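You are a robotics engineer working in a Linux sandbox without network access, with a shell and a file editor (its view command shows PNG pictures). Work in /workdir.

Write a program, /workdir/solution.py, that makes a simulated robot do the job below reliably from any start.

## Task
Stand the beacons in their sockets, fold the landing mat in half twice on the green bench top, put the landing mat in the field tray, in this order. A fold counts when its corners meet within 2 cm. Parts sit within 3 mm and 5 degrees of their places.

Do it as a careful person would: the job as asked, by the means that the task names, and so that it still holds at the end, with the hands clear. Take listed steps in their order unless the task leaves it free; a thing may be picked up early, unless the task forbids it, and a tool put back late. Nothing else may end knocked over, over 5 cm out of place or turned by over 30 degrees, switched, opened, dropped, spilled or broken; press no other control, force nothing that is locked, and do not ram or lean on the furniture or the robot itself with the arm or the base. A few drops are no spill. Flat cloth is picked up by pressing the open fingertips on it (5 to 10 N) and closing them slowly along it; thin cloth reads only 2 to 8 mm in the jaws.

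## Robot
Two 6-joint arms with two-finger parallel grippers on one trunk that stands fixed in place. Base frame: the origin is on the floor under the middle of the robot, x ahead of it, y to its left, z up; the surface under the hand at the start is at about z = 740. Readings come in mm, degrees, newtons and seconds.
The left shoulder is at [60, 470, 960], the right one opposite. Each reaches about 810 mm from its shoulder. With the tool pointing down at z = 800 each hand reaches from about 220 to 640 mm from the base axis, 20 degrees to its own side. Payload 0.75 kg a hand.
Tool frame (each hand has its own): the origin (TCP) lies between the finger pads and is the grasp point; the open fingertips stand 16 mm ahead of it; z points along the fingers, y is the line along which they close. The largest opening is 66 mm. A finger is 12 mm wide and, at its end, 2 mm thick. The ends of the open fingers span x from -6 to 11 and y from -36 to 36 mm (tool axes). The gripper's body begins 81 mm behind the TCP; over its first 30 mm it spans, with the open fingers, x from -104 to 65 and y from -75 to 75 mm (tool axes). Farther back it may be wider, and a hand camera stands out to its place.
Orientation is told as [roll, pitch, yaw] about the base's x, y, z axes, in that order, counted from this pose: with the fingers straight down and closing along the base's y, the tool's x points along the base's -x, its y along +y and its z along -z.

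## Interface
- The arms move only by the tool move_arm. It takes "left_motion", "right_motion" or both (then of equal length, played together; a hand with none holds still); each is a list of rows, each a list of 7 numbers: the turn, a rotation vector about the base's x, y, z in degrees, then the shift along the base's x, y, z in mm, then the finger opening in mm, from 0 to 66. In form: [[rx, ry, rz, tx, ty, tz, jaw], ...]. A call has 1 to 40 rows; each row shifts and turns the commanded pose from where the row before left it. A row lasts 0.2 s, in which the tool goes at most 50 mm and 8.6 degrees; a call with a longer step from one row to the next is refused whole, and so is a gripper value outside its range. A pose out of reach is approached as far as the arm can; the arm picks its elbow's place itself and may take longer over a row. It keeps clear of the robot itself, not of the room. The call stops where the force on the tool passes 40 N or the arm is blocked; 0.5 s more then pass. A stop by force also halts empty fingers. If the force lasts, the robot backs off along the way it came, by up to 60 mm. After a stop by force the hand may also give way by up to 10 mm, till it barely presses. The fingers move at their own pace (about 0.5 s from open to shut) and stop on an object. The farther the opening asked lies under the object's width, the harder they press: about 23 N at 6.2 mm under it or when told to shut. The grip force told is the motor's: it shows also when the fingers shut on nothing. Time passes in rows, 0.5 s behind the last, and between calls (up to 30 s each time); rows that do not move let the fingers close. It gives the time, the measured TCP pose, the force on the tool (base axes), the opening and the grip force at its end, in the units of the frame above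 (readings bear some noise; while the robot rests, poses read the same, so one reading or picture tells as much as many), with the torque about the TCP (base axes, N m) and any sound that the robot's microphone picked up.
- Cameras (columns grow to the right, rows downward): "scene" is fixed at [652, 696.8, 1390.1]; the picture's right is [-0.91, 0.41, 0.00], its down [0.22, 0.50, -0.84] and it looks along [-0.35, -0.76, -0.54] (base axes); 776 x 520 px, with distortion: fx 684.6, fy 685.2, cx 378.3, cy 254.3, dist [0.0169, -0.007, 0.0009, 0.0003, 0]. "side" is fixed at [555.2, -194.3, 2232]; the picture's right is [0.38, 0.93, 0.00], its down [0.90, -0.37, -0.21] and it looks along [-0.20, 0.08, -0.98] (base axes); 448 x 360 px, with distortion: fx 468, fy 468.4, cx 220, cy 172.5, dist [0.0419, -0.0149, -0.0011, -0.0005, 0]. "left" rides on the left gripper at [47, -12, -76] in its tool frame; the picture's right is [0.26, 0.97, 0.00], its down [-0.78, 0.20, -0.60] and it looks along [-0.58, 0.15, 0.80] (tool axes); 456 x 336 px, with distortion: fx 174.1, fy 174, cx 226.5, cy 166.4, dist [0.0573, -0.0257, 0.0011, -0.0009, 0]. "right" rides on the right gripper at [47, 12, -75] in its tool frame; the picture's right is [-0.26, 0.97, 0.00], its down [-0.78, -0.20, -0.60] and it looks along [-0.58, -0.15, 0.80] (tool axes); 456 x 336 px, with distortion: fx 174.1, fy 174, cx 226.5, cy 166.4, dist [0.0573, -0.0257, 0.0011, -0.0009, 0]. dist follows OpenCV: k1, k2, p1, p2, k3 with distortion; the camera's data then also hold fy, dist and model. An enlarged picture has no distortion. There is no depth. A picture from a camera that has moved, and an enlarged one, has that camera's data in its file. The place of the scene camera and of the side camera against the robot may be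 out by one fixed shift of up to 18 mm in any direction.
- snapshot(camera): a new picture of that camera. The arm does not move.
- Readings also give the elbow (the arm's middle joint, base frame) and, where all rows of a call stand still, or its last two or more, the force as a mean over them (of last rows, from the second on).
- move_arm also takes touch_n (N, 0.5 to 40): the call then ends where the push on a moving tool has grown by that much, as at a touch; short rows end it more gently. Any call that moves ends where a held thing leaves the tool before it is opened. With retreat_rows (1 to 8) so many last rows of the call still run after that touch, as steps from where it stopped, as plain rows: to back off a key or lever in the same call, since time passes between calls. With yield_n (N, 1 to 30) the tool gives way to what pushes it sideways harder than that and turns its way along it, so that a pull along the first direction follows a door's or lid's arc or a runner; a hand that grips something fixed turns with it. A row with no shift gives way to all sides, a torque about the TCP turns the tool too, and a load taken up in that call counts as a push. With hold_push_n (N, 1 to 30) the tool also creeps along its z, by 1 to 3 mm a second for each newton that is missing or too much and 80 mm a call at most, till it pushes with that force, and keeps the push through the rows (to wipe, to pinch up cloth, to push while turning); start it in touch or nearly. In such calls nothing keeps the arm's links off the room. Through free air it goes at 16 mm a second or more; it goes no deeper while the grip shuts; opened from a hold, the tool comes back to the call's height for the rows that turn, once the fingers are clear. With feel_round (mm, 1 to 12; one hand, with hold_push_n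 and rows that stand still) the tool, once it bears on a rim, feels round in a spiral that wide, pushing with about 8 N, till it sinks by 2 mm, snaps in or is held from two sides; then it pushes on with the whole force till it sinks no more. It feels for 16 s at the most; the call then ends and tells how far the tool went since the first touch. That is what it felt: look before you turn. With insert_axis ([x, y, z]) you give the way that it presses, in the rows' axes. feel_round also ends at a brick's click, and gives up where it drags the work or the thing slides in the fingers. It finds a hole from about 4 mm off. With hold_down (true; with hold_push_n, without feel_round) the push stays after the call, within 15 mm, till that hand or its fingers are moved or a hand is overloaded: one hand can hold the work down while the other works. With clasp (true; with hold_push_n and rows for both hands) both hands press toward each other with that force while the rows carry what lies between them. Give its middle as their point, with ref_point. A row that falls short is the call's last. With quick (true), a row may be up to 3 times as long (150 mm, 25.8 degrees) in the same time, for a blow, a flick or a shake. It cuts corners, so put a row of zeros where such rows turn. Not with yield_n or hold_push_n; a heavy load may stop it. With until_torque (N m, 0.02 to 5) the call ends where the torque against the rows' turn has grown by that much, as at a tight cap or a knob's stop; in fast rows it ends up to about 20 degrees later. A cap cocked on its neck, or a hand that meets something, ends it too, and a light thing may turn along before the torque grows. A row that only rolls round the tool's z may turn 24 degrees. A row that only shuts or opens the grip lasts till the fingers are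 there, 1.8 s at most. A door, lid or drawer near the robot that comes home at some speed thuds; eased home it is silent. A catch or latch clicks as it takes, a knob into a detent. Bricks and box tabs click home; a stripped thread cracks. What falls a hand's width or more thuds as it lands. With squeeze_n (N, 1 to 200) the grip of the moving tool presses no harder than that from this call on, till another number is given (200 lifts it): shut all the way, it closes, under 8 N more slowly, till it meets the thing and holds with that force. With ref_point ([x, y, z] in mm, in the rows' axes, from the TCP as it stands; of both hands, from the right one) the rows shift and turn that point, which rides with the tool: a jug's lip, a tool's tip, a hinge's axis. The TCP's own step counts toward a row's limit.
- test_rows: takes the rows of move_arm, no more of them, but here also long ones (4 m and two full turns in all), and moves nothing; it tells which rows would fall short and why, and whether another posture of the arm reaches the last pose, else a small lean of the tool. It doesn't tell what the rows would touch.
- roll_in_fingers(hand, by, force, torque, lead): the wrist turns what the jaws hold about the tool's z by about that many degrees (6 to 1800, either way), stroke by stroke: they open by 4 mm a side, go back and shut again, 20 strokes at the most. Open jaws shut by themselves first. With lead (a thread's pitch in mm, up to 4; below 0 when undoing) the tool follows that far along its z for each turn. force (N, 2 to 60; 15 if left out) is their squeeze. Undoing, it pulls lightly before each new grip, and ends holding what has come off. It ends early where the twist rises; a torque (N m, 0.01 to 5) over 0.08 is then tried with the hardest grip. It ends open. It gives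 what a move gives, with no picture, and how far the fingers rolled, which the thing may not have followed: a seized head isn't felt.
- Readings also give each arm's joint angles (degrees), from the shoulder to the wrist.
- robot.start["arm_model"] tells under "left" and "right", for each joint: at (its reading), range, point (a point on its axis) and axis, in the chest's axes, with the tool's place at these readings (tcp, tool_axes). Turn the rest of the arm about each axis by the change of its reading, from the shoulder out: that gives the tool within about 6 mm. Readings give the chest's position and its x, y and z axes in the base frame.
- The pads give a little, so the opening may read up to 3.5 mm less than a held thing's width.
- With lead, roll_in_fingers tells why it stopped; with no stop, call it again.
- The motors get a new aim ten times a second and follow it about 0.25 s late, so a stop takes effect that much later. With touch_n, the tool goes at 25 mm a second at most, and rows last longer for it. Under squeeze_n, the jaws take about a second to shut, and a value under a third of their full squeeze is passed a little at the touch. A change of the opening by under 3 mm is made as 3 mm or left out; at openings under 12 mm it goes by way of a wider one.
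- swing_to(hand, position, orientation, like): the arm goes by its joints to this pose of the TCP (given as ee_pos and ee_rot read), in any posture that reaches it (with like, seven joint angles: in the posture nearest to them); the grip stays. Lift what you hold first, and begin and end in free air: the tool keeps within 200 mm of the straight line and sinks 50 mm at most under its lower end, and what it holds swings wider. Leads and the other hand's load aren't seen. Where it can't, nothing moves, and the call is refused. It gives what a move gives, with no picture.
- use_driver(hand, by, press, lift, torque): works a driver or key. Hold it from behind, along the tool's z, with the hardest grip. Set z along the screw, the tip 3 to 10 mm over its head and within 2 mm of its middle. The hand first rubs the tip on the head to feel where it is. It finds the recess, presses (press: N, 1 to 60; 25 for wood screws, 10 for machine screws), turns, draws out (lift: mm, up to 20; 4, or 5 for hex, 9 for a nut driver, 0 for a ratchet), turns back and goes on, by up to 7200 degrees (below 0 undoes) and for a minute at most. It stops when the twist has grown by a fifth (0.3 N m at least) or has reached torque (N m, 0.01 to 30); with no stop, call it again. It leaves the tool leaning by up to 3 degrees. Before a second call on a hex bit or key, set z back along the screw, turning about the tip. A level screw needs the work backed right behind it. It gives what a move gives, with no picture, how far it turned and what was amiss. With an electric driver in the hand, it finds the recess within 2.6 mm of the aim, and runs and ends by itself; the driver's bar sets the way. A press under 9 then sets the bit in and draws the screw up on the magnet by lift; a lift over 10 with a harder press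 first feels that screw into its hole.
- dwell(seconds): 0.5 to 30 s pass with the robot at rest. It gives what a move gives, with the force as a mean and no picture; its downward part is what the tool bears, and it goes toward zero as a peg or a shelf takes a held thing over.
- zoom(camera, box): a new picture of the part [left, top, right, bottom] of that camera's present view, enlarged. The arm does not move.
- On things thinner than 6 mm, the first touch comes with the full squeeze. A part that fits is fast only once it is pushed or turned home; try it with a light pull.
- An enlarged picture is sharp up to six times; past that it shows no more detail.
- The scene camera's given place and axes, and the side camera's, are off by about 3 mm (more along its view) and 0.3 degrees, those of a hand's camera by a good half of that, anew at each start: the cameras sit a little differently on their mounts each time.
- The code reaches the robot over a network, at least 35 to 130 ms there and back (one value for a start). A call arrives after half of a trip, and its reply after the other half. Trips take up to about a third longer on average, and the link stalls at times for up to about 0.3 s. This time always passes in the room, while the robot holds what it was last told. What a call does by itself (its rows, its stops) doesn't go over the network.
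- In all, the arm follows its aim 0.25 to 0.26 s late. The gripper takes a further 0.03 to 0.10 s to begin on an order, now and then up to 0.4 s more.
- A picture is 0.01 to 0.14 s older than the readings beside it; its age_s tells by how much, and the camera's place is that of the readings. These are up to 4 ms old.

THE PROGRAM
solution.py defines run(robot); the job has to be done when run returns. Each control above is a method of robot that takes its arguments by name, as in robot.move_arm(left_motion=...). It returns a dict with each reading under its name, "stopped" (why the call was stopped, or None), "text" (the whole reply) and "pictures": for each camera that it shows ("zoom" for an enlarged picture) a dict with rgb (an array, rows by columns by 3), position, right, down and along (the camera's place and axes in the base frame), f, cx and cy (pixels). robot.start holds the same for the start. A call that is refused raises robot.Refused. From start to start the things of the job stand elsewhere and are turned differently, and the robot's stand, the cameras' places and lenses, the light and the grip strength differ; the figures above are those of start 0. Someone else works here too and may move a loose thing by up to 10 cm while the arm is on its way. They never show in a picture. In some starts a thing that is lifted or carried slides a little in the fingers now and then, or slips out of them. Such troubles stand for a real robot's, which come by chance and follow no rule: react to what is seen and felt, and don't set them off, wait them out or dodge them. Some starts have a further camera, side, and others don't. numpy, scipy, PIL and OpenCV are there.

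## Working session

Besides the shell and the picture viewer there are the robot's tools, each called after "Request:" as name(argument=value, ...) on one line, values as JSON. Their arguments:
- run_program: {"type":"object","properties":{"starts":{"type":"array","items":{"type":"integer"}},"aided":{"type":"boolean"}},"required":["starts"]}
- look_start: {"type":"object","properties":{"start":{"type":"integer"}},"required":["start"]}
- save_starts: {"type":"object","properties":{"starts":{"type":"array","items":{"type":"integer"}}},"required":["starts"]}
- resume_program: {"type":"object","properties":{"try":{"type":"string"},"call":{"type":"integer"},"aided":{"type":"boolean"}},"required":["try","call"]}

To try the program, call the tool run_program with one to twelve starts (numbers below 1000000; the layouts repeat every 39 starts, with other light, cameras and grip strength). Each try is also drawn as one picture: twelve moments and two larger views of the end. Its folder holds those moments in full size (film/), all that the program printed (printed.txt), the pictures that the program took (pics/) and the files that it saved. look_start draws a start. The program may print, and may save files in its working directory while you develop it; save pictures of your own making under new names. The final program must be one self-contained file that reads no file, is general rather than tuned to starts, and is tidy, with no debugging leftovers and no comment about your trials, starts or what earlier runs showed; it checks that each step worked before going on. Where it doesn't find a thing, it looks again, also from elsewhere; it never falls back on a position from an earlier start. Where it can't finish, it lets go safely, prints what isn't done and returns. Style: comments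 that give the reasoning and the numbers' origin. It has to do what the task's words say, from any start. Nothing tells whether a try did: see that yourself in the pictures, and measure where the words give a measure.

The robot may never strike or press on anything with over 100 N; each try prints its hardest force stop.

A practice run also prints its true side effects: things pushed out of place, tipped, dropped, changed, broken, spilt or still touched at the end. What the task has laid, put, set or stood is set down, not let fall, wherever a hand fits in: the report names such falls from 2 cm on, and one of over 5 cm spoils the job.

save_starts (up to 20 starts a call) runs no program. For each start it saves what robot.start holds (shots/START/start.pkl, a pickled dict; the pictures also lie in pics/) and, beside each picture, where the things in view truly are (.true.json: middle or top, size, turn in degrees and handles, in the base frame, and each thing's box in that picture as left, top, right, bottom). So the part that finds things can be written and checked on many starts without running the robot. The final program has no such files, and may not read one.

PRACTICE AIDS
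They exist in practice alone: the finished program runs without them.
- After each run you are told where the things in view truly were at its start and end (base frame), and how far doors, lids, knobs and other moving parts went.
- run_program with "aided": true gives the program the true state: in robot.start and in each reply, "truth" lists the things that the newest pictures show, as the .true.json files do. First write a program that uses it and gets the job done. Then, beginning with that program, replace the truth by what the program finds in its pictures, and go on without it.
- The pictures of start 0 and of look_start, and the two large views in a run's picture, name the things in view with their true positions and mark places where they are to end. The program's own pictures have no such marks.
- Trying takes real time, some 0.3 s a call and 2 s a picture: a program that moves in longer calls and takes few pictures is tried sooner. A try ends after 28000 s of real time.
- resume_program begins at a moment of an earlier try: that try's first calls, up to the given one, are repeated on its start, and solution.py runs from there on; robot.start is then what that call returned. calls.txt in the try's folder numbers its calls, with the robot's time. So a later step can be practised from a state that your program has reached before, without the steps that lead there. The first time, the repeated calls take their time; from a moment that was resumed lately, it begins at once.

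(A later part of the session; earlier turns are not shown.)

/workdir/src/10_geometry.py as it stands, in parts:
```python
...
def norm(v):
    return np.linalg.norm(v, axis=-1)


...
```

```bash
cd /workdir && cat src/10_geometry.py src/25_mat.py src/30_rig.py src/35_room.py; cat dev/e19.py dev/e20.py
```

```text
import copy
import itertools
import re
from functools import cached_property
from typing import NamedTuple

import cv2
import numpy as np
from scipy.spatial.transform import Rotation

# Lengths are in mm, angles in degrees, forces in N; places are in the base frame.
BENCH = 740.0            # height of the bench top, from the task
TIP = 16.0               # the fingertips stand this far ahead of the TCP
WIDE = 66.0              # largest opening
UPPER_ARM, FOREARM, WRIST = 305.8, 300.0, 199.7   # link lengths, from the arm model
SHOULDER = {"left": np.array([60.0, 470.0, 960.0]), "right": np.array([60.0, -470.0, 960.0])}
STAND_FRONT, STAND_TOP = 173.0, 846.0             # the robot's own stand, triangulated in pictures
FINGERS_DOWN = np.diag([-1.0, 1.0, -1.0])         # tool axes at roll = pitch = yaw = 0
UP = np.array([0.0, 0.0, 1.0])


class Pose(NamedTuple):
    """Place of a TCP and the tool's axes (as columns)."""
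    p: np.ndarray
    R: np.ndarray

    def shifted(self, by):
        return Pose(self.p + by, self.R)


def unit(v):
    v = np.asarray(v, float)
    return v / max(np.linalg.norm(v), 1e-9)


def norm(v):
    return np.linalg.norm(v, axis=-1)


def at_height(xy, z):
    return np.array([xy[0], xy[1], z], float)


def way(angle):
    """Level unit vector (x, y) of a heading."""
    return np.array([np.cos(np.radians(angle)), np.sin(np.radians(angle))])


def heading_of(v):
    return float(np.degrees(np.arctan2(v[1], v[0])))


def wrap(angle):
    return (angle + 180.0) % 360.0 - 180.0


def left_of(v):
    """The (x, y) vector or vectors turned a quarter turn to the left."""
    return np.stack([-v[..., 1], v[..., 0]], -1)


def turn(vector):
    return Rotation.from_rotvec(vector, degrees=True).as_matrix()


def turn_vector(R):
    return Rotation.from_matrix(R).as_rotvec(degrees=True)


def tool_axes(heading, lean=0.0):
    """Fingers down, the hand camera looking toward `heading`, the fingertips leaning that way by
    `lean`. The lean is about the closing line, so both fingertips stay at one height."""
    return Rotation.from_euler("yz", [-lean, heading], degrees=True).as_matrix() @ FINGERS_DOWN


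def tips_at(point, R):
    """The pose that has the middle between the fingertips at `point`."""
    return Pose(np.asarray(point, float) - TIP * R[:, 2], R)


def reach_to_spare(side, pose):
    """How much farther out the wrist could go. Joint 2 ends with the upper arm 9 degrees above
    level, which shortens the reach for wrists below that line."""
    d = pose.p - WRIST * pose.R[:, 2] - SHOULDER[side]
    out = np.hypot(d[0], d[1])
    if d[2] > out * np.tan(np.radians(9.0)):
        return UPPER_ARM + FOREARM - np.hypot(out, d[2])
    elbow = UPPER_ARM * way(9.0)
    if out < elbow[0]:
        return FOREARM
    return FOREARM - np.hypot(out - elbow[0], d[2] - elbow[1])


def reaching(side, point, R, sideways=False):
    """The pose with the fingertips at `point` and the axes R, tipped away from the shoulder (or
    only along y) by as little as brings it well within reach."""
    axis = at_height(-left_of(unit((point - SHOULDER[side])[:2] * [not sideways, 1])), 0)
    poses = [tips_at(point, turn(tilt * axis) @ R) for tilt in range(0, 57, 4)]
    return next((pose for pose in poses if reach_to_spare(side, pose) > 20), poses[-1])


# The hand's bulk as boxes in tool axes: finger rail, hand camera, the housing opposite it, wrist.
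HAND_BOXES = np.array([[(-35, -76, -125), (30, 76, -81)], [(30, -32, -100), (66, 32, -60)],
                       [(-104, -28, -150), (-35, 28, -81)], [(-40, -45, -230), (40, 45, -125)]], float)
HAND = np.array([corner for low, high in HAND_BOXES for corner in itertools.product(*zip(low, high))])


def stand_clearance(pose):
    corners = pose.p + HAND @ pose.R.T
    return np.maximum(corners[:, 0] - STAND_FRONT, corners[:, 2] - STAND_TOP).min()


def gap_between(a, b):
    """The gap between two hands, from a grid of points in each to the boxes of the other."""
    grid = np.array(list(itertools.product(np.linspace(0, 1, 6), repeat=3)))
    body = np.vstack([low + (high - low) * grid for low, high in HAND_BOXES])

    def one_way(a, b):
        points = ((a.p + body @ a.R.T - b.p) @ b.R)[:, None]
        return norm(points - np.clip(points, HAND_BOXES[:, 0], HAND_BOXES[:, 1])).min()
    return min(one_way(a, b), one_way(b, a))


def elbow_of(side, pose):
    """The elbow's place (elbow up) for a pose."""
    d = pose.p - WRIST * pose.R[:, 2] - SHOULDER[side]
    out, far = np.hypot(d[0], d[1]), min(norm(d), UPPER_ARM + FOREARM - 1)
    rise = np.arctan2(d[2], out) + np.arccos((UPPER_ARM**2 + far**2 - FOREARM**2) / (2 * UPPER_ARM * far))
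    return SHOULDER[side] + UPPER_ARM * at_height(np.cos(rise) * d[:2] / out, np.sin(rise))


def arm_balls(side, pose):
    """Balls (x, y, z, radius) that cover an arm, to tell what it hides from a camera."""
    wrist, elbow = pose.p - WRIST * pose.R[:, 2], elbow_of(side, pose)
    balls = [(*(a + (b - a) * t), 55.0)
             for a, b in ((SHOULDER[side] - 110 * UP, SHOULDER[side]), (SHOULDER[side], elbow), (elbow, wrist))
             for t in np.linspace(0, 1, 8)]
    hand = [(0, 0, -170, 55), (0, 0, -120, 55), (0, 50, -100, 50), (0, -50, -100, 50), (-75, 0, -120, 55),
            (45, 0, -85, 32), (0, 35, -50, 42), (0, -35, -50, 42), (0, 25, -5, 30), (0, -25, -5, 30)]
    return np.array(balls + [(*(pose.p + pose.R @ ball[:3]), ball[3]) for ball in hand])


def hidden(eye, points, balls):
    """Which points an eye cannot see for the balls or for the robot's stand."""
    d = points - eye
    far = norm(d)
    d = d / far[:, None]
    out = np.zeros(len(points), bool)
    for *middle, radius in balls:
        to = np.array(middle) - eye
        along = d @ to
        out |= (along > 0) & (along < far + radius) & (to @ to - along**2 < radius**2)
    if eye[2] > STAND_TOP:
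        crossing = eye[0] + d[:, 0] * (STAND_TOP - eye[2]) / np.minimum(d[:, 2], -1e-6)
        out |= crossing < STAND_FRONT + 4
    return out


# ---------------------------------------------------------------- the mat in a plan

MAT = 360.0      # the mat's side and the width of its dark hem, measured in enlarged pictures
HEM = 8.0


class Corner(NamedTuple):
    """A corner of the mat's outline: its tip and the directions of its two edges. Seen from the
    tip, `port` is the edge on the left."""
    tip: np.ndarray
    port: np.ndarray
    starboard: np.ndarray

    @property
    def inward(self):
        return unit(self.port + self.starboard)


class Mat:
    """The mat's outline in a plan: the largest orange patch with its print and its hem."""

    def __init__(self, plan):
        self.plan = plan
        self.outline = None
        count, labels, stats, _ = cv2.connectedComponentsWithStats(
            morph(morph(plan.masks[ORANGE], cv2.MORPH_OPEN, 1), cv2.MORPH_CLOSE, 12).astype(np.uint8))
        if count < 2 or stats[1:, cv2.CC_STAT_AREA].max() < 4000:
            return
        cloth = labels == 1 + stats[1:, cv2.CC_STAT_AREA].argmax()
        # At a square corner the hem reaches 1.4 times its width beyond the orange.
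        hem = morph(cloth, cv2.MORPH_DILATE, int(1.5 * HEM) + 2) & ~plan.masks[GREEN] & ~plan.masks[AMBER] & plan.known
        rim = max(cv2.findContours(morph(cloth | hem, cv2.MORPH_OPEN, 1).astype(np.uint8), cv2.RETR_EXTERNAL,
                                   cv2.CHAIN_APPROX_NONE)[0], key=cv2.contourArea)
        if cv2.contourArea(rim, True) < 0:
            rim = rim[::-1]
        self.mask = cv2.fillPoly(np.zeros(cloth.shape, np.uint8), [rim], 1) > 0
        self.outline = rim[:, 0] + plan.low     # counterclockwise
        self.area = float(self.mask.sum())
        self.middle = np.argwhere(self.mask).mean(0)[::-1] + plan.low
        self.whole = not (morph(self.mask, cv2.MORPH_DILATE, 4) & ~plan.known).any()

    def corners(self):
        """The four corners of the largest quadrilateral in the outline, counterclockwise."""
        hull = np.sort(cv2.convexHull(self.outline.astype(np.float32), returnPoints=False)[:, 0])
        points = self.outline[hull]
        best, picked = -1.0, None
        for i in range(len(points)):
            for j in range(i + 2, len(points)):
                height = (points - points[i]) @ left_of(points[j] - points[i])
                if np.ptp(height) > best:
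                    best, picked = np.ptp(height), (i, j, height.argmin(), height.argmax())
        return [self.corner_at(hull[k]) for k in sorted(picked)]

    def corner_at(self, index):
        n = len(self.outline)
        tip = self.outline[index]
        edges = []
        for sense in (-1, 1):
            run = self.outline[(index + sense * np.arange(1, 70)) % n]
            run = run[(norm(run - tip) > 6) & (norm(run - tip) < 50)]
            edges.append(unit(run.mean(0) - tip) if len(run) else unit(self.middle - tip))
        return Corner(tip.astype(float), *edges)


# ---------------------------------------------------------------- the robot

SIDES = ("left", "right")
LOST = "the held thing left the tool"      # two reasons for which the robot ends a call
SHORT = "out of reach"


class Trouble(Exception):
    """A step did not work; the text says which."""


class Rig:
    """The arms and cameras. Poses given to it and taken from it are true poses in the frame of
    the main fixed camera; it keeps, for each hand, how far the readings lie from those."""

    def __init__(self, robot):
        self.robot = robot
        self.readings = robot.start
        pictures = robot.start["pictures"]
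        if "scene" not in pictures: pictures = {n: robot.snapshot(camera=n)["pictures"][n] for n in ("side", "scene")}  #DEV
        if "clock" not in robot.start: self.readings = robot.dwell(seconds=0.5)  #DEV
        self.fixed = {name: View(pictures[name]) for name in ("side", "scene") if name in pictures}
        self.fixed_fits = {}
        self.jaw = dict.fromkeys(SIDES, WIDE)
        self.error = {side: Pose(np.zeros(3), np.eye(3)) for side in SIDES}
        self.located = dict.fromkeys(SIDES, False)

    def read_pose(self, side):
        R = Rotation.from_euler("xyz", self.readings[side + "_ee_rot"], degrees=True).as_matrix() @ FINGERS_DOWN
        return Pose(np.array(self.readings[side + "_ee_pos"], float), R)

    def pose(self, side):
        read, error = self.read_pose(side), self.error[side]
        return Pose(read.p + error.p, error.R @ read.R)

    def tips(self, side):
        pose = self.pose(side)
        return pose.p + TIP * pose.R[:, 2]

    def opening(self, side):
        return self.readings[side + "_opening"]

    def play(self, rows, **options):
        """One call of move_arm with rows of (turn, shift, jaw) for each hand; returns why it ended early."""
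        motions = {side + "_motion": [[*map(float, w), *map(float, d), float(jaw)] for w, d, jaw in some]
                   for side, some in rows.items()}
        self.readings = self.robot.move_arm(**motions, **options)
        for side, some in rows.items():
            self.jaw[side] = some[-1][2]
        log_move(self, rows, options)  #DEV
        return self.readings["stopped"] or next((why for why in (LOST, SHORT) if why in self.readings["text"]), None)

    def follow(self, paths, step=40.0, jaws=None, **options):
        """Move the hands together through lists of poses, `step` mm a row at the most. Rows are
        reckoned from the measured pose, so the joints' lag does not pile up. A pose out of reach
        ends the robot's call; the path then goes on with the next one."""
        last = {side: self.pose(side) for side in paths}
        rows, legs_done = {side: [] for side in paths}, []
        jaws = {**self.jaw, **(jaws or {})}
        for number, goals in enumerate(zip(*paths.values()), 1):
            legs = {side: (turn_vector(goal.R @ last[side].R.T), goal.p - last[side].p)
                    for side, goal in zip(paths, goals)}
            count = int(max(max(norm(w) / 8.0, norm(d) / step) for w, d in legs.values())) + 1
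            for side, (w, d) in legs.items():
                rows[side] += [(w / count, d / count, jaws[side])] * count
            legs_done += [number] * count
            last = dict(zip(paths, goals))
        for first in range(0, len(legs_done), 40):
            why = self.play({side: some[first:first + 40] for side, some in rows.items()}, **options)
            if why == SHORT:
                row = re.search(r"row (\d+)", self.readings["text"])
                done = legs_done[min(first + (int(row.group(1)) if row else 40), len(legs_done)) - 1]
                return self.follow({side: path[done:] for side, path in paths.items()}, step, jaws, **options)
            if why:
                return why
        return None

    def go(self, goals, **options):
        return self.follow({side: [goal] for side, goal in goals.items()}, **options)

    def settle(self, goals, within=1.5, degrees=0.5, tries=3):
        """Joint friction leaves the tool short of its aim; repeating the rest closes in on it."""
        for _ in range(tries):
            off = {side: goal for side, goal in goals.items()
                   if norm(goal.p - self.pose(side).p) > within
                   or norm(turn_vector(goal.R @ self.pose(side).R.T)) > degrees}
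            if not off or self.go(off):
                break

    def set_jaws(self, jaws, **options):
        return self.play({side: [(np.zeros(3), np.zeros(3), jaw)] for side, jaw in jaws.items()}, **options)

    def hold_still(self, sides, rows, **options):
        return self.play({side: [(np.zeros(3), np.zeros(3), self.jaw[side])] * rows for side in sides}, **options)

    def rise(self, sides, height, step=25.0):
        """Straight up until the fingertips are that high over the bench. After a press the command
        lies up to 30 mm under the tool, and a call ends when something comes off the fingers, so
        one move may not get there."""
        goals = {side: self.pose(side).shifted((BENCH + height - self.tips(side)[2]) * UP) for side in sides}
        for _ in range(4):
            low = {side: goal for side, goal in goals.items() if self.pose(side).p[2] < goal.p[2] - 3 - height / 8}
            if not low:
                break
            self.go(low, step=step)

    def lift(self, sides, by, step=25.0):
        self.rise(sides, min(self.tips(side)[2] for side in sides) - BENCH + by, step)

    def park(self, sides=SIDES):
        """Straight up, then out beside the shoulders, where the arms hide nothing on the bench."""
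        for _ in range(3):
            paths = {}
            for side in sides:
                now, out = self.pose(side), np.sign(SHOULDER[side][1])
                goal = Pose(np.array([235.0, 625.0 * out, 1050.0]), tool_axes(0))
                if norm(goal.p - now.p) > 40:
                    up = now.shifted(UP * max(0.0, 900.0 - now.p[2]))
                    via = Pose(np.array([340.0, 420.0 * out, 1030.0]), goal.R) if now.p[1] * out < 420 else goal
                    paths[side] = [up, via, goal]
            if paths:
                self.follow(paths, step=48.0)

    def balls(self, sides=SIDES):
        return np.vstack([arm_balls(side, self.pose(side)) for side in sides])

    def fixed_view(self, name, around=None):
        """A new picture from a fixed camera, enlarged on the points `around` if given."""
        if around is None:
            reply = self.robot.snapshot(camera=name)
            view = View(reply["pictures"][name], name)
        else:
            whole = self.fixed[name]
            uv = np.clip(whole.project(around), 0, whole.size)
            half = np.clip((np.ptp(uv, axis=0) / whole.size).max(), 1 / 6, 1) * whole.size / 2
            middle = np.clip((uv.min(0) + uv.max(0)) / 2, half, whole.size - half)
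            reply = self.robot.zoom(camera=name, box=[int(x) for x in (*(middle - half), *(middle + half))])
            view = View(reply["pictures"]["zoom"], name)
        log_truth(reply)  #DEV
        if name in self.fixed_fits:
            fit = self.fixed_fits[name]
            view.correct(turn(fit.turn), fit.shift, view.eye)
        view.blind = arm_shadow(view, self.balls())
        return view

    def hand_view(self, side, marks=None, load=None):
        """A new picture from a hand's camera, and the fit that places it among the marks. A good
        fit renews the hand's error: readings are off by up to 6 degrees and, with the fixed
        camera's own shift, 20 mm; from pose to pose that changes by about 1.5 degrees and 4 mm."""
        reply = self.robot.snapshot(camera=side)
        view = View(reply["pictures"][side], side)
        log_truth(reply)  #DEV
        read, error = self.read_pose(side), self.error[side]
        shadow = finger_shadow(view, read, self.opening(side))
        view.correct(error.R, error.p, read.p)
        view.blind = shadow | arm_shadow(view, self.balls([s for s in SIDES if s != side]))
        if marks is None:
            return view, None
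        if load is not None:
            view.blind |= shadow_of(view, load)
        pivot, doubt = read.p + error.p, (1.5, 4.0) if self.located[side] else (4.0, 10.0)
        fit = locate(view, marks, pivot, doubt)
        if fit.met.sum() < 0.6 * fit.in_sight.sum():     # perhaps caught on the wrong edges
            others = [locate(view, marks, pivot, doubt, first=first) for first in doubt[0] * np.r_[np.eye(3), -np.eye(3)]]
            fit = max([fit] + others, key=lambda f: f.met.sum())
        good = fit.met.sum() >= max(20, 0.3 * fit.in_sight.sum())
        if good:
            view.correct(turn(fit.turn), fit.shift, pivot)
            self.error[side] = Pose(error.p + fit.shift, turn(fit.turn) @ error.R)
            self.located[side] = True
        log_fit(self, side + ('' if good else '_BAD'), view, marks, fit)  #DEV
        return view, fit if good else None


# ---------------------------------------------------------------- what lies where

def box(low, high, z=BENCH):
    return np.array([(x, y, z) for x in (low[0], high[0]) for y in (low[1], high[1])], float)


class Room:
    """What the cameras last showed of the bench, the tray, the beacons and the mat."""

    def __init__(self, rig):
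        self.rig = rig
        self.main = next(iter(rig.fixed))
        self.bench = self.cloth = np.zeros((0, 7))
        self.tray, self.beacons = None, []

    @property
    def marks(self):
        return np.vstack([self.bench, self.cloth] + ([self.tray.marks()] if self.tray else []))

    def forget_mat(self):
        """Once the mat has been touched, its old edges would mislead the hands' cameras."""
        self.cloth = self.cloth[:0]

    def survey(self):
        rig = self.rig
        rig.park()
        whole = rig.fixed_view(self.main)
        self.bench = bench_marks(whole)
        self.cloth = edge_marks(whole, ORANGE, 9.0)
        for name in rig.fixed:
            if name != self.main:
                other = rig.fixed_view(name)
                rig.fixed_fits[name] = locate(other, self.marks, other.eye, (0.5, 15.0), (20, 12, 8, 5, 4))
                other.correct(turn(rig.fixed_fits[name].turn), rig.fixed_fits[name].shift, other.eye)  #DEV
                log_fit(rig, name, other, self.marks, rig.fixed_fits[name])  #DEV
        self.look_at_tray()

    def views_of(self, low, high, marks):
        """Pictures of a part of the bench, one after another for as long as more are asked for:
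        from the fixed cameras, then from the right hand held high over it."""
        for name in self.rig.fixed:
            yield self.rig.fixed_view(name, box(low, high))
        for y in (-480.0, -250.0):
            self.rig.go({"right": Pose(np.array([340.0, y, 1040.0]), tool_axes(0, -15))}, step=48.0)
            yield self.rig.hand_view("right", marks)[0]

    def look_at_tray(self):
        low, high = (150, -800), (600, -150)
        for view in self.views_of(low, high, np.vstack([self.bench, self.cloth])):
            tray = find_tray(view, low, high)
            if tray and view.name in self.rig.fixed:
                view = self.rig.fixed_view(view.name, box(tray.middle - 200, tray.middle + 160))
            tray = tray and fit_tray(view, tray)
            if tray:
                self.tray = tray
                say('tray', view.name, rnd(tray.origin, 1), rnd(heading_of(tray.ahead), 1))  #DEV
                return
        raise Trouble("the field tray was not found")

    def look_at_beacons(self):
        self.beacons = []
        for view in self.views_of((170, -800), (800, 100), self.marks):
            for foot in find_domes(view):
                if all(norm(foot - other) > 30 for other in self.beacons):
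                    fitted = fit_dome(view, foot + 4 * UP * self.tray.covers(foot), 0.5)
                    self.beacons.append(foot if fitted is None else fitted)
            if len(self.beacons) >= 3:
                break
        say('beacons', rnd(self.beacons))  #DEV

    def free_spot(self, near):
        """The place on bare bench, 55 mm from everything, that is nearest to `near`."""
        low, high = near - 200, near + 200
        plan = Plan([self.rig.fixed_view(name, box(low, high)) for name in self.rig.fixed], low, high)
        spots = np.argwhere(morph(plan.masks[GREEN] | ~plan.known, cv2.MORPH_ERODE, 55))[:, ::-1] + plan.low
        spots = spots[(spots[:, 0] > 280) & ~self.tray.covers(spots, 55)]
        return at_height(spots[norm(spots - near).argmin()] if len(spots) else near, BENCH)

    def look_at_mat(self, low=(150, -250), high=(800, 600)):
        views = [self.rig.fixed_view(name, box(low, high)) for name in self.rig.fixed]
        self.cloth = edge_marks(views[0], ORANGE, 9.0)
        mat = Mat(Plan(views, low, high))
        if mat.outline is not None: save_plan('mat', mat.plan, [mat.outline], [c.tip for c in mat.corners()]); say('mat', rnd([c.tip for c in mat.corners()]), 'area %.2f' % (mat.area / MAT**2), mat.whole)  #DEV
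        return mat
STARTS = [1, 17, 3, 6, 7, 20, 11, 14, 16, 19, 24, 33]
def run(robot):
    try: job(robot)
    except Trouble as t: say('GAVE UP', t); print('GAVE UP', t)
def job(robot):
    n = STARTS.index(which(robot)); DEV['quiet'] = True
    DEV['beyond'] = dict(left=-5, right=11); DEV['shift'] = 4; DEV['midjaws'] = 58.0; DEV['taut'] = (0, 8)[n // 6]; DEV['gjaws'] = 50.0; DEV['sjaws'] = (30.0, 38.0)[n // 3 % 2]
    kinds = (('d', 'v'), ('x', 'y'), ('xo', 'yo'))[n % 3]
    say('VAR', kinds, DEV['taut'], DEV['sjaws'])
    rig = Rig(robot); room = Room(rig); room.survey(); set_frame(room, room.look_at_mat())
    Beacons(rig, room).run(); say('BEACONS done', rig.readings['clock'])
    f = Folding(rig, room)
    lower = f.fold_once()
    strip = f.look((200, -300), (600, 200)); t = own(); dev_state(rig, 'F1', (290, -250), (510, 130))
    say('FOLD1 err', rnd(t[0] - t[3]), rnd(t[1] - t[2]), 'open', opened())
    f.fold_again(strip, lower)
    def look(tag, low=(220, -280), high=(580, 180)):
        packet = f.look(low, high); c = own()[:, :2].mean(0) - 25; dev_state(rig, tag, c - 85, c + 85); report(tag + '='); return packet
    packet = look('F2')
    if spread(own()) > 90: raise Trouble('fold 2')
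    DEV['down'] = True
    for k, kind in enumerate(kinds):
        f.close_corners(packet, 'left', kind); packet = look('G%d' % k)
    DEV['down'] = False
    f.stow(packet); c = room.tray.middle; look('IN', c - 140, c + 140)
STARTS = [1, 17, 3, 6, 7, 20, 11, 14, 16, 19, 24, 33]
def run(robot):
    try: job(robot)
    except Trouble as t: say('GAVE UP', t); print('GAVE UP', t)
def job(robot):
    n = STARTS.index(which(robot)); DEV['quiet'] = True
    DEV['beyond'] = dict(left=-5, right=9); DEV['sjaws'] = 36.0
    DEV['jaws2'], DEV['outside2'] = ((54.0, -8.0), (66.0, -8.0), (66.0, 3.0))[n % 3]; DEV['back2'] = n // 3 % 2 == 0
    DEV['flop2'] = 0; DEV['jig'] = (50, 65)[n // 6]
    say('VAR', DEV['jaws2'], DEV['outside2'], 'back' if DEV['back2'] else 'plain', DEV['jig'])
    rig = Rig(robot); room = Room(rig); room.survey(); set_frame(room, room.look_at_mat())
    Beacons(rig, room).run(); say('BEACONS done', rig.readings['clock'])
    f = Folding(rig, room)
    f.fold_once()
    strip = f.look((180, -300), (560, 200)); t = own(); dev_state(rig, 'F1', (250, -250), (470, 130))
    say('FOLD1 err', rnd(t[0] - t[3]), rnd(t[1] - t[2]), 'open', opened())
    f.fold_again(strip)
    def look(tag, low=(190, -200), high=(540, 220)):
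        packet = f.look(low, high); c = own()[:, :2].mean(0) - 40; dev_state(rig, tag, c - 100, c + 100); report(tag + '='); return packet
    packet = look('F2'); say('F2 rel tips', rnd(own() - [*DEV['tips']['right'][:2], 0]))
    if spread(own()) > 80: raise Trouble('fold 2')
    for k in range(2):
        t = own()[:, :2]
        if spread(own()) <= 18: break
        i, j = max(itertools.permutations(range(4), 2), key=lambda p: norm(t[p[0]] - t[p[1]]) + 0.01 * (t[p[0]] - t[p[1]]).sum())
        u = unit(t[j] - t[i]); say('S', i, j, rnd(t[i]), rnd(u, 2))
        f.squeeze('left', t[i] - 3 * way(45) - 3 * u, u, 1.3 * norm(t[i] - t[j])); packet = look('S%d' % k)
    f.stow(packet); c = room.tray.middle; look('IN', c - 140, c + 140)
    f.square_up(own()[:, :2].mean(0)); look('JIG', c - 140, c + 140); room.look_at_tray()
```

View /workdir/view/a.png

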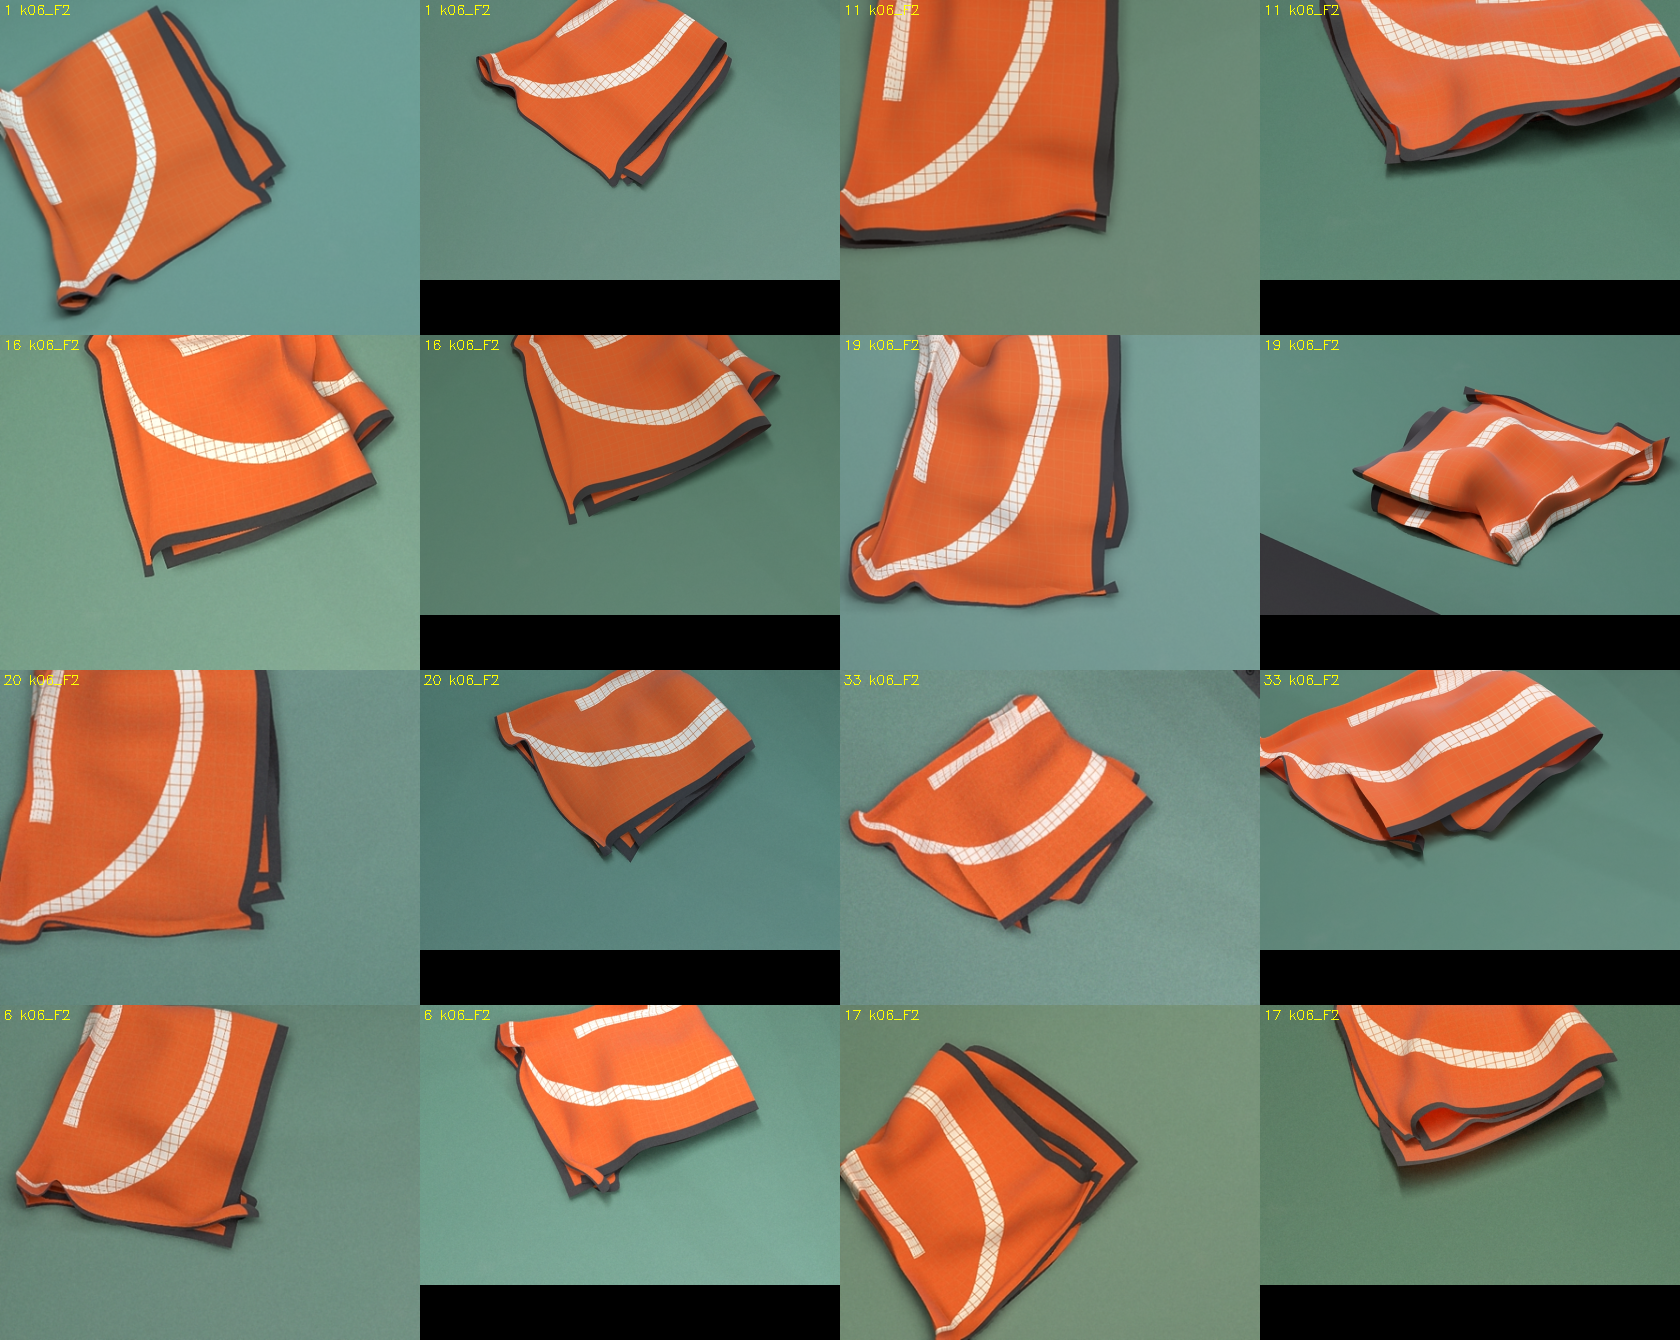

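```bash
cd /workdir && cat dev/e16.py dev/e17.py; ls runs | tr '\n' ' ' | cut -c1-3000; grep -hE "^(VAR|F1|FOLD1|F2|HANG2|LAID2|PINCH|  LEVEL|mat )" runs/027_start1/log.txt | sed 's/, /,/g' | cut -c1-260
```

```text
STARTS = [1, 2, 3, 6, 7, 8, 11, 14, 16, 19, 24, 33]
def run(robot):
    try: job(robot)
    except Trouble as t: say('GAVE UP', t); print('GAVE UP', t)
def job(robot):
    n = STARTS.index(which(robot)); DEV['quiet'] = True
    DEV['lay'] = ('slow', 'fast', 'wiggle')[n % 3]
    DEV['r1'] = dict((dict(kind='axis', tilt=35, h=7, flop=-3), dict(kind='fore', h=10, flop=8), dict(kind='back', h=10, flop=-6), dict(kind='wide', h=8, flop=20))[n % 4], sideways=False)
    DEV['r2'] = dict((dict(kind='axis', h=10, flop=-10), dict(kind='fore', h=13, flop=8), dict(kind='back', h=13, flop=-12))[n // 4], sideways=True)
    say('VAR', DEV['lay'], DEV['r1']['kind'], DEV['r2']['kind'])
    rig = Rig(robot); room = Room(rig); room.survey(); set_frame(room, room.look_at_mat())
    Beacons(rig, room).run(); say('BEACONS done', rig.readings['clock'])
    f = Folding(rig, room)
    f.fold_once(); tips = np.array([DEV['tips'][s] for s in SIDES]) - [0, 0, 740]
    strip = f.look((200, -200), (600, 360)); t = own()
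    for k in (0, 1): dev_state(rig, 'F1c', t[k, :2] - 50, t[k, :2] + 50)
    say('FOLD1 err', rnd(t[0] - t[3]), rnd(t[1] - t[2]), 'rel tips', rnd(t[:2] - tips), 'open', opened())
    f.fold_again(strip); tips = DEV['tips']['right'] - [0, 0, 740]
    packet = f.look((220, -220), (560, 180)); t = own(); c = t[:, :2].mean(0); dev_state(rig, 'F2', c - [170, 170], c + 40)
    say('F2 rel tips', rnd(t[1:3] - tips)); report('FOLD2')
    if spread(t) > 80: raise Trouble('fold 2')
    f.flatten(tips[:2] + [15, {'axis': -8, 'fore': 6, 'back': -10}[DEV['r2']['kind']]])
    packet = f.look((220, -220), (560, 180)); dev_state(rig, 'pressed', c - [170, 170], c + 40); report('PRESSED')
    f.stow(packet); rig.park(); dev_state(rig, 'end', room.tray.middle - 140, room.tray.middle + 140); report('END'); say('tray', rnd(room.tray.middle))
STARTS = [1, 17, 3, 6, 7, 20, 11, 14, 16, 19, 24, 33]
def run(robot):
    try: job(robot)
    except Trouble as t: say('GAVE UP', t); print('GAVE UP', t)
def job(robot):
    n = STARTS.index(which(robot)); DEV['quiet'] = True
    DEV['lay'] = 'slow'; DEV['jaws'] = dict(left=54.0, right=46.0); DEV['closed'] = True
    DEV['r1'] = dict((dict(kind='fore', h=9, flop=1), dict(kind='back', h=9, flop=-8))[n % 2], sideways=False)
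    sense = (-1, 1)[n // 2 % 2]; DEV['run'] = (75, -110) if sense < 0 else (-165, 20); DEV['step2'] = 25.0; DEV['far_inset'] = 28
    DEV['share'] = (0.5, 0.72, 0.5)[n // 4]; DEV['H'] = (62, 50, 42)[n // 4]
    say('VAR', DEV['r1']['kind'], sense, DEV['share'], DEV['H'])
    rig = Rig(robot); room = Room(rig); room.survey(); set_frame(room, room.look_at_mat())
    Beacons(rig, room).run(); say('BEACONS done', rig.readings['clock'])
    f = Folding(rig, room)
    f.fold_once(); tips = np.array([DEV['tips'][s] for s in SIDES]) - [0, 0, 740]
    strip = f.look((200, -300), (600, 200)); t = own(); dev_state(rig, 'F1', (290, -250), (510, 130))
    say('FOLD1 err', rnd(t[0] - t[3]), rnd(t[1] - t[2]), 'rel tips', rnd(t[:2] - tips), 'open', opened())
    f.fold_again(strip)
    packet = f.look((220, -280), (580, 180)); t = own(); c = packet.middle; dev_state(rig, 'F2', c - 120, c + 120); report('FOLD2')
    if spread(t) > 80: raise Trouble('fold 2')
    DEV['closed'] = False
    f.stow(packet, sense); rig.park(); dev_state(rig, 'end', room.tray.middle - 140, room.tray.middle + 140); report('END'); say('tray', rnd(room.tray.middle))
004_start0 005_start0 006_start0 007_start0 008_start0 008_start6 009_start0 010_start0 010_start1 010_start12 010_start6 011_start0 011_start1 011_start12 011_start6 012_start0 013_start11 013_start14 013_start18 013_start19 013_start20 013_start34 013_start4 013_start5 014_start0 014_start11 014_start12 014_start13 014_start14 014_start18 014_start19 014_start2 014_start20 014_start34 014_start4 014_start5 015_start0 015_start1 015_start12 015_start15 015_start24 015_start27 015_start3 015_start6 015_start7 015_start9 016_start1 016_start10 016_start11 016_start14 016_start17 016_start19 016_start20 016_start24 016_start26 016_start35 016_start5 016_start7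 017_start1 017_start10 017_start11 017_start14 017_start17 017_start19 017_start20 017_start24 017_start26 017_start35 017_start5 017_start7 018_start0 018_start10 018_start13 018_start17 018_start18 018_start2 018_start20 018_start31 018_start38 018_start4 018_start5 018_start8 019_start0 019_start10 019_start13 019_start17 019_start18 019_start2 019_start20 019_start31 019_start38 019_start4 019_start5 019_start8 020_start39 020_start43 020_start44 020_start48 020_start49 020_start51 020_start52 020_start57 020_start60 020_start68 020_start70 020_start77 021_start116 021_start155 021_start77 022_start116 022_start77 023_start1 023_start11 023_start14 023_start16 023_start19 023_start2 023_start24 023_start3 023_start33 023_start6 023_start7 023_start8 024_start1 024_start11 024_start14 024_start16 024_start17 024_start19 024_start20 024_start24 024_start3 024_start33 024_start6 024_start7 025_start1 026_start1 027_start1 027_start11 027_start14 027_start16 027_start17 027_start19 027_start20 027_start24 027_start3 027_start33 027_start6 027_start7 028_start1 028_start11 028_start14 028_start16 028_start17 028_start19 028_start20 028_start24 028_start3 028_start33 028_start6 028_start7 
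VAR ('d','v') 0 30.0
mat [[675,36],[648,258],[300,214],[341,-114]] area 0.79 True
mat [[674,35],[648,258],[300,214],[342,-114]] area 0.79 True
  LEVEL left z -0.2 off -0.9 [(2.9,16),(2.2,19),(1.5,9),(0.9,5),(0.3,-41)]
  LEVEL right z -3.0 off 0.9 [(2.5,14),(1.9,9),(1.2,2),(0.9,-30),(0.9,-14)]
PINCH [('left',1.8,1.6,14,[322,209,759]),('right',1.8,21.8,14,[355,-96,759])]
mat [[493,-239],[449,104],[304,86],[343,-255]] area 0.41 True
F1 [[451,105,2],[484,-239,10],[486,-244,0],[440,101,0]] tips [[242,617,318],[242,-621,311]] far 347 open 0.44
FOLD1 err [11,4,2] [-2,5,10] open 0.44
F2 holds [[356,-77],[454,-65]] 38 gap 28 spare [-10,25] stand 57 true mid [468,-67,6] [463,-72,0]
  LEVEL left z 4.3 off 0.7 [(1.6,18),(0.9,19),(0.5,16),(-0.2,-13),(-0.9,-35),(-0.9,-32)]
  LEVEL right z -2.5 off 3.6 [(3.3,7),(2.6,17),(1.9,10),(1.5,6),(0.9,13),(0.0,-17)]
PINCH [('left',1.8,21.1,5,[359,-72,755]),('right',2.1,19.9,5,[458,-60,758])]
HANG2 [[473,71,39],[454,46,21],[461,60,9],[463,60,42]] tips [[360,60,162],[459,61,160]] far 33 open 0.07
LAID2 [[456,7,4],[438,5,0],[441,23,9],[447,-1,3]] tips [[360,-121,12],[457,-121,9]] far 25 open 0.18
mat [[475,-139],[437,27],[309,-8],[320,-124]] area 0.18 True
F2 [[459,7,3],[439,5,0],[443,24,10],[449,0,3]] tips [[240,615,328],[242,-618,318]] far 25 open 0.19
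F2= [[11,-2,3],[-9,-4,0],[-4,15,10],[1,-9,3]] at [447,9] spread 26 flat 25 open 0.19
  LEVEL left z -1.6 off 1.7 [(3.0,12),(2.3,13),(1.5,17),(1.1,6),(0.3,-25)]
mat [[476,-135],[449,21],[329,23],[323,-101]] area 0.16 True
  LEVEL left z -1.1 off 12.4 [(2.6,17),(2.1,6),(1.2,5),(0.8,3),(0.1,-24)]
mat [[482,-113],[437,25],[314,18],[327,-106]] area 0.16 True
PINCH [('right',1.8,21.1,3,[405,-104,755])]
mat [[500,-541],[463,-391],[321,-396],[342,-518]] area 0.20 True
```

```bash
cd /workdir && cat > dev/reg.py <<'EOF'
import re, glob, ast, sys, numpy as np
np.set_printoptions(precision=0, suppress=True, linewidth=200)
def arr(s): return np.array(ast.literal_eval(s), float)
rows = []
for pat in sys.argv[1:]:
  for d in sorted(glob.glob('runs/%s_start*' % pat)):
    L = open(d + '/log.txt').read().splitlines()
    try:
        i = next(k for k, l in enumerate(L) if l.startswith('F1 '))
        F1 = arr(re.search(r'\[\[.*?\]\]', L[i]).group(0))
        P = next(l for l in L[i:] if l.startswith('PINCH'))
        tips = np.array([t[-1] for t in ast.literal_eval(P[6:])], float)
        H = next(l for l in L[i:] if l.startswith('HANG2')); Hc, Ht = [arr(x) for x in re.findall(r'\[\[.*?\]\]', H)]
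        F = next(l for l in L[i:] if l.startswith('F2 [[')); F2 = arr(re.search(r'\[\[.*?\]\]', F).group(0))
        LA = next(l for l in L[i:] if l.startswith('LAID2')); Lc, Lt = [arr(x) for x in re.findall(r'\[\[.*?\]\]', LA)]
    except StopIteration: print(d, 'incomplete'); continue
    if len(tips) < 2: print(d, 'one'); continue
    a = tips[1, :2] - tips[0, :2]; span = np.linalg.norm(a); a /= span; b = np.array([-a[1], a[0]])
    u = (F1[:, :2] - tips[1, :2]) @ a; v = np.abs((F1[:, :2] - tips[1, :2]) @ b)
    a2 = Lt[1, :2] - Lt[0, :2]; a2 /= np.linalg.norm(a2); b2 = np.array([-a2[1], a2[0]])
    u2 = (Lc[:, :2] - Lt[1, :2]) @ a2; v2 = np.abs((Lc[:, :2] - Lt[1, :2]) @ b2)
    uh = Hc[:, 0] - Ht[1, 0]; vh = np.linalg.norm(Hc[:, 1:] - Ht[1, 1:], axis=1)
    sense = np.sign((Lc[:, 1].mean() - Lt[1, 1]))
    print('%-12s %+d span %3.0f' % (d[5:], sense, span), 'u', u, 'hang', uh - u, 'laid', u2 - u, '| v', v, 'hang', vh - v, 'laid', v2 - v)
EOF
python3 dev/reg.py 024 027
```

```text
024_start1   +1 span  95 u [ 42.  -0. -10.  21.] hang [-26.   6.  43.  -3.] laid [-41. -13.   4. -43.] | v [167. 183. 181. 175.] hang [-43. -51. -52. -41.] laid [-27. -66. -51. -33.]
024_start11  -1 span  97 u [26. 26. 22. 22.] hang [-44. -44. -15. -49.] laid [ -3. -43. -13. -23.] | v [172. 179. 183. 169.] hang [-37. -36. -38. -42.] laid [-78. -44. -48. -57.]
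024_start14  -1 span 101 u [ 30. -26. -21.  13.] hang [-34. -23.   8. -31.] laid [ 11.  -9.  26. -15.] | v [167. 176. 183. 173.] hang [-34. -43. -38. -27.] laid [-65. -45. -45. -43.]
024_start16  +1 span  97 u [27. -7. -7. 18.] hang [-10.  -4.   6. -28.] laid [-24. -21.  -7. -46.] | v [172. 177. 179. 179.] hang [-33. -32. -38. -35.] laid [-37. -59. -74. -57.]
024_start17  +1 span 101 u [12.  1. -2.  8.] hang [ 7.  5. 16. -1.] laid [ -8.  -9.  -0. -19.] | v [172. 175. 179. 174.] hang [-43. -54. -46. -40.] laid [-24. -59. -52. -36.]
024_start19  +1 span  87 u [17. 15.  8.  6.] hang [ 15. -25.   1.  12.] laid [  2. -36. -17.  -5.] | v [179. 171. 175. 178.] hang [-53. -40. -37. -43.] laid [-39. -63. -54. -39.]
024_start20  +1 span  87 u [ 29.  -7. -16.  22.] hang [-31.  12. -55. -81.] laid [ -43.  -39.  -63. -106.] | v [166. 177. 185. 171.] hang [-34. -32.  16.  18.] laid [-36. -71. -63.   5.]
024_start24  -1 span  77 u [24. 33. 14. 15.] hang [-31. -64. -44. -30.] laid [ 41. -59.  -4.   9.] | v [181. 170. 173. 179.] hang [-44. -31. -33. -50.] laid [-104.  -48.  -34.  -66.]
024_start3   -1 span  96 u [34.  8.  2. 18.] hang [-28. -36. -20. -35.] laid [ 23. -15.  12.  -4.] | v [170. 179. 180. 178.] hang [-38. -40. -41. -43.] laid [-81. -52. -56. -65.]
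024_start33  -1 span  95 u [ 55. -59. -59.  48.] hang [-66.   0.  14. -68.] laid [-31.  28.  41. -38.] | v [158. 172. 176. 151.] hang [-29. -52. -49. -27.] laid [-58. -47. -53. -52.]
024_start6   -1 span 112 u [ 0.  2. -2. -0.] hang [-24. -14. -10. -41.] laid [  4.  -4.  -1. -15.] | v [167. 173. 174. 179.] hang [-34. -40. -44. -39.] laid [-56. -36. -45. -57.]
024_start7   +1 span  84 u [29. 23.  9.  8.] hang [ -15.    2.  -94. -106.] laid [ -44.  -46.  -85. -113.] | v [173. 178. 180. 180.] hang [-27. -35.  26.  12.] laid [-33. -56. -82. -29.]
027_start1   +1 span 100 u [13.  4.  6.  2.] hang [ 1. -9. -4.  2.] laid [-14. -23. -22. -12.] | v [165. 181. 186. 162.] hang [-43. -41. -35. -44.] laid [-37. -55. -42. -42.]
027_start11  +1 span 111 u [ 6. -4. -6.  3.] hang [-29. -24.  -9. -28.] laid [-18. -18.   3. -21.] | v [162. 176. 180. 164.] hang [-35. -37. -41. -33.] laid [-35. -54. -52. -38.]
027_start14  +1 span  97 u [ 36. -29. -34.  34.] hang [-54.  -1. -22. -88.] laid [-35.   8. -26. -96.] | v [165. 179. 183. 164.] hang [-27. -51. -33. -14.] laid [-28. -61. -45. -25.]
027_start16  +1 span 106 u [ 21.  -6. -13.  29.] hang [ 10. -19.   7. -23.] laid [ -8. -31.   1. -30.] | v [163. 182. 190. 165.] hang [-30. -37. -59. -27.] laid [-24. -61. -69. -29.]
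027_start17  +1 span  92 u [11. 10. 13. 12.] hang [-22. -24. -16. -40.] laid [-28. -27. -21. -40.] | v [166. 185. 186. 164.] hang [-34. -41. -24. -21.] laid [-31. -54. -30. -26.]
027_start19  +1 span  94 u [ 16. -13. -17.  18.] hang [-19. -19.  10. -34.] laid [-22. -23.   5. -45.] | v [165. 182. 181. 164.] hang [-47. -55. -48. -44.] laid [-38. -83. -66. -42.]
027_start20  +1 span  96 u [-8.  6.  2. -2.] hang [-29. -30. -21. -39.] laid [  6. -35. -13. -20.] | v [160. 177. 184. 167.] hang [-33. -37. -38. -25.] laid [-31. -61. -41. -28.]
027_start24  +1 span  94 u [ 34.  -7. -13.  29.] hang [ -36.  -50.  -53. -149.] laid [ -44.  -81.  -72. -166.] | v [160. 184. 180. 155.] hang [-33. -42. -17.   8.] laid [-30. -92. -30.  -3.]
027_start3   +1 span  95 u [ 60. -40. -29.  45.] hang [-44.  15.  -0. -95.] laid [ -31.  -18.  -28. -128.] | v [151. 183. 185. 158.] hang [-31. -39. -16.   8.] laid [-22. -48. -73. -12.]
027_start33  +1 span  89 u [12. -2. -7.  5.] hang [-45. -43. -40. -61.] laid [-40. -69. -58. -69.] | v [168. 174. 174. 171.] hang [-36. -29. -11. -23.] laid [-40. -78. -46. -50.]
027_start6   +1 span  85 u [-0.  4. 11.  2.] hang [-18. -21.   8.  -8.] laid [-18. -32.  -6. -17.] | v [167. 180. 175. 162.] hang [-32. -41. -42. -37.] laid [-36. -52. -51. -49.]
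027_start7   +1 span 105 u [  8. -13. -10.  20.] hang [  8. -15. -91. -90.] laid [ -20.  -30.  -94. -134.] | v [161. 183. 184. 163.] hang [-19. -40.  -8.   1.] laid [-27. -63. -94. -18.]
```

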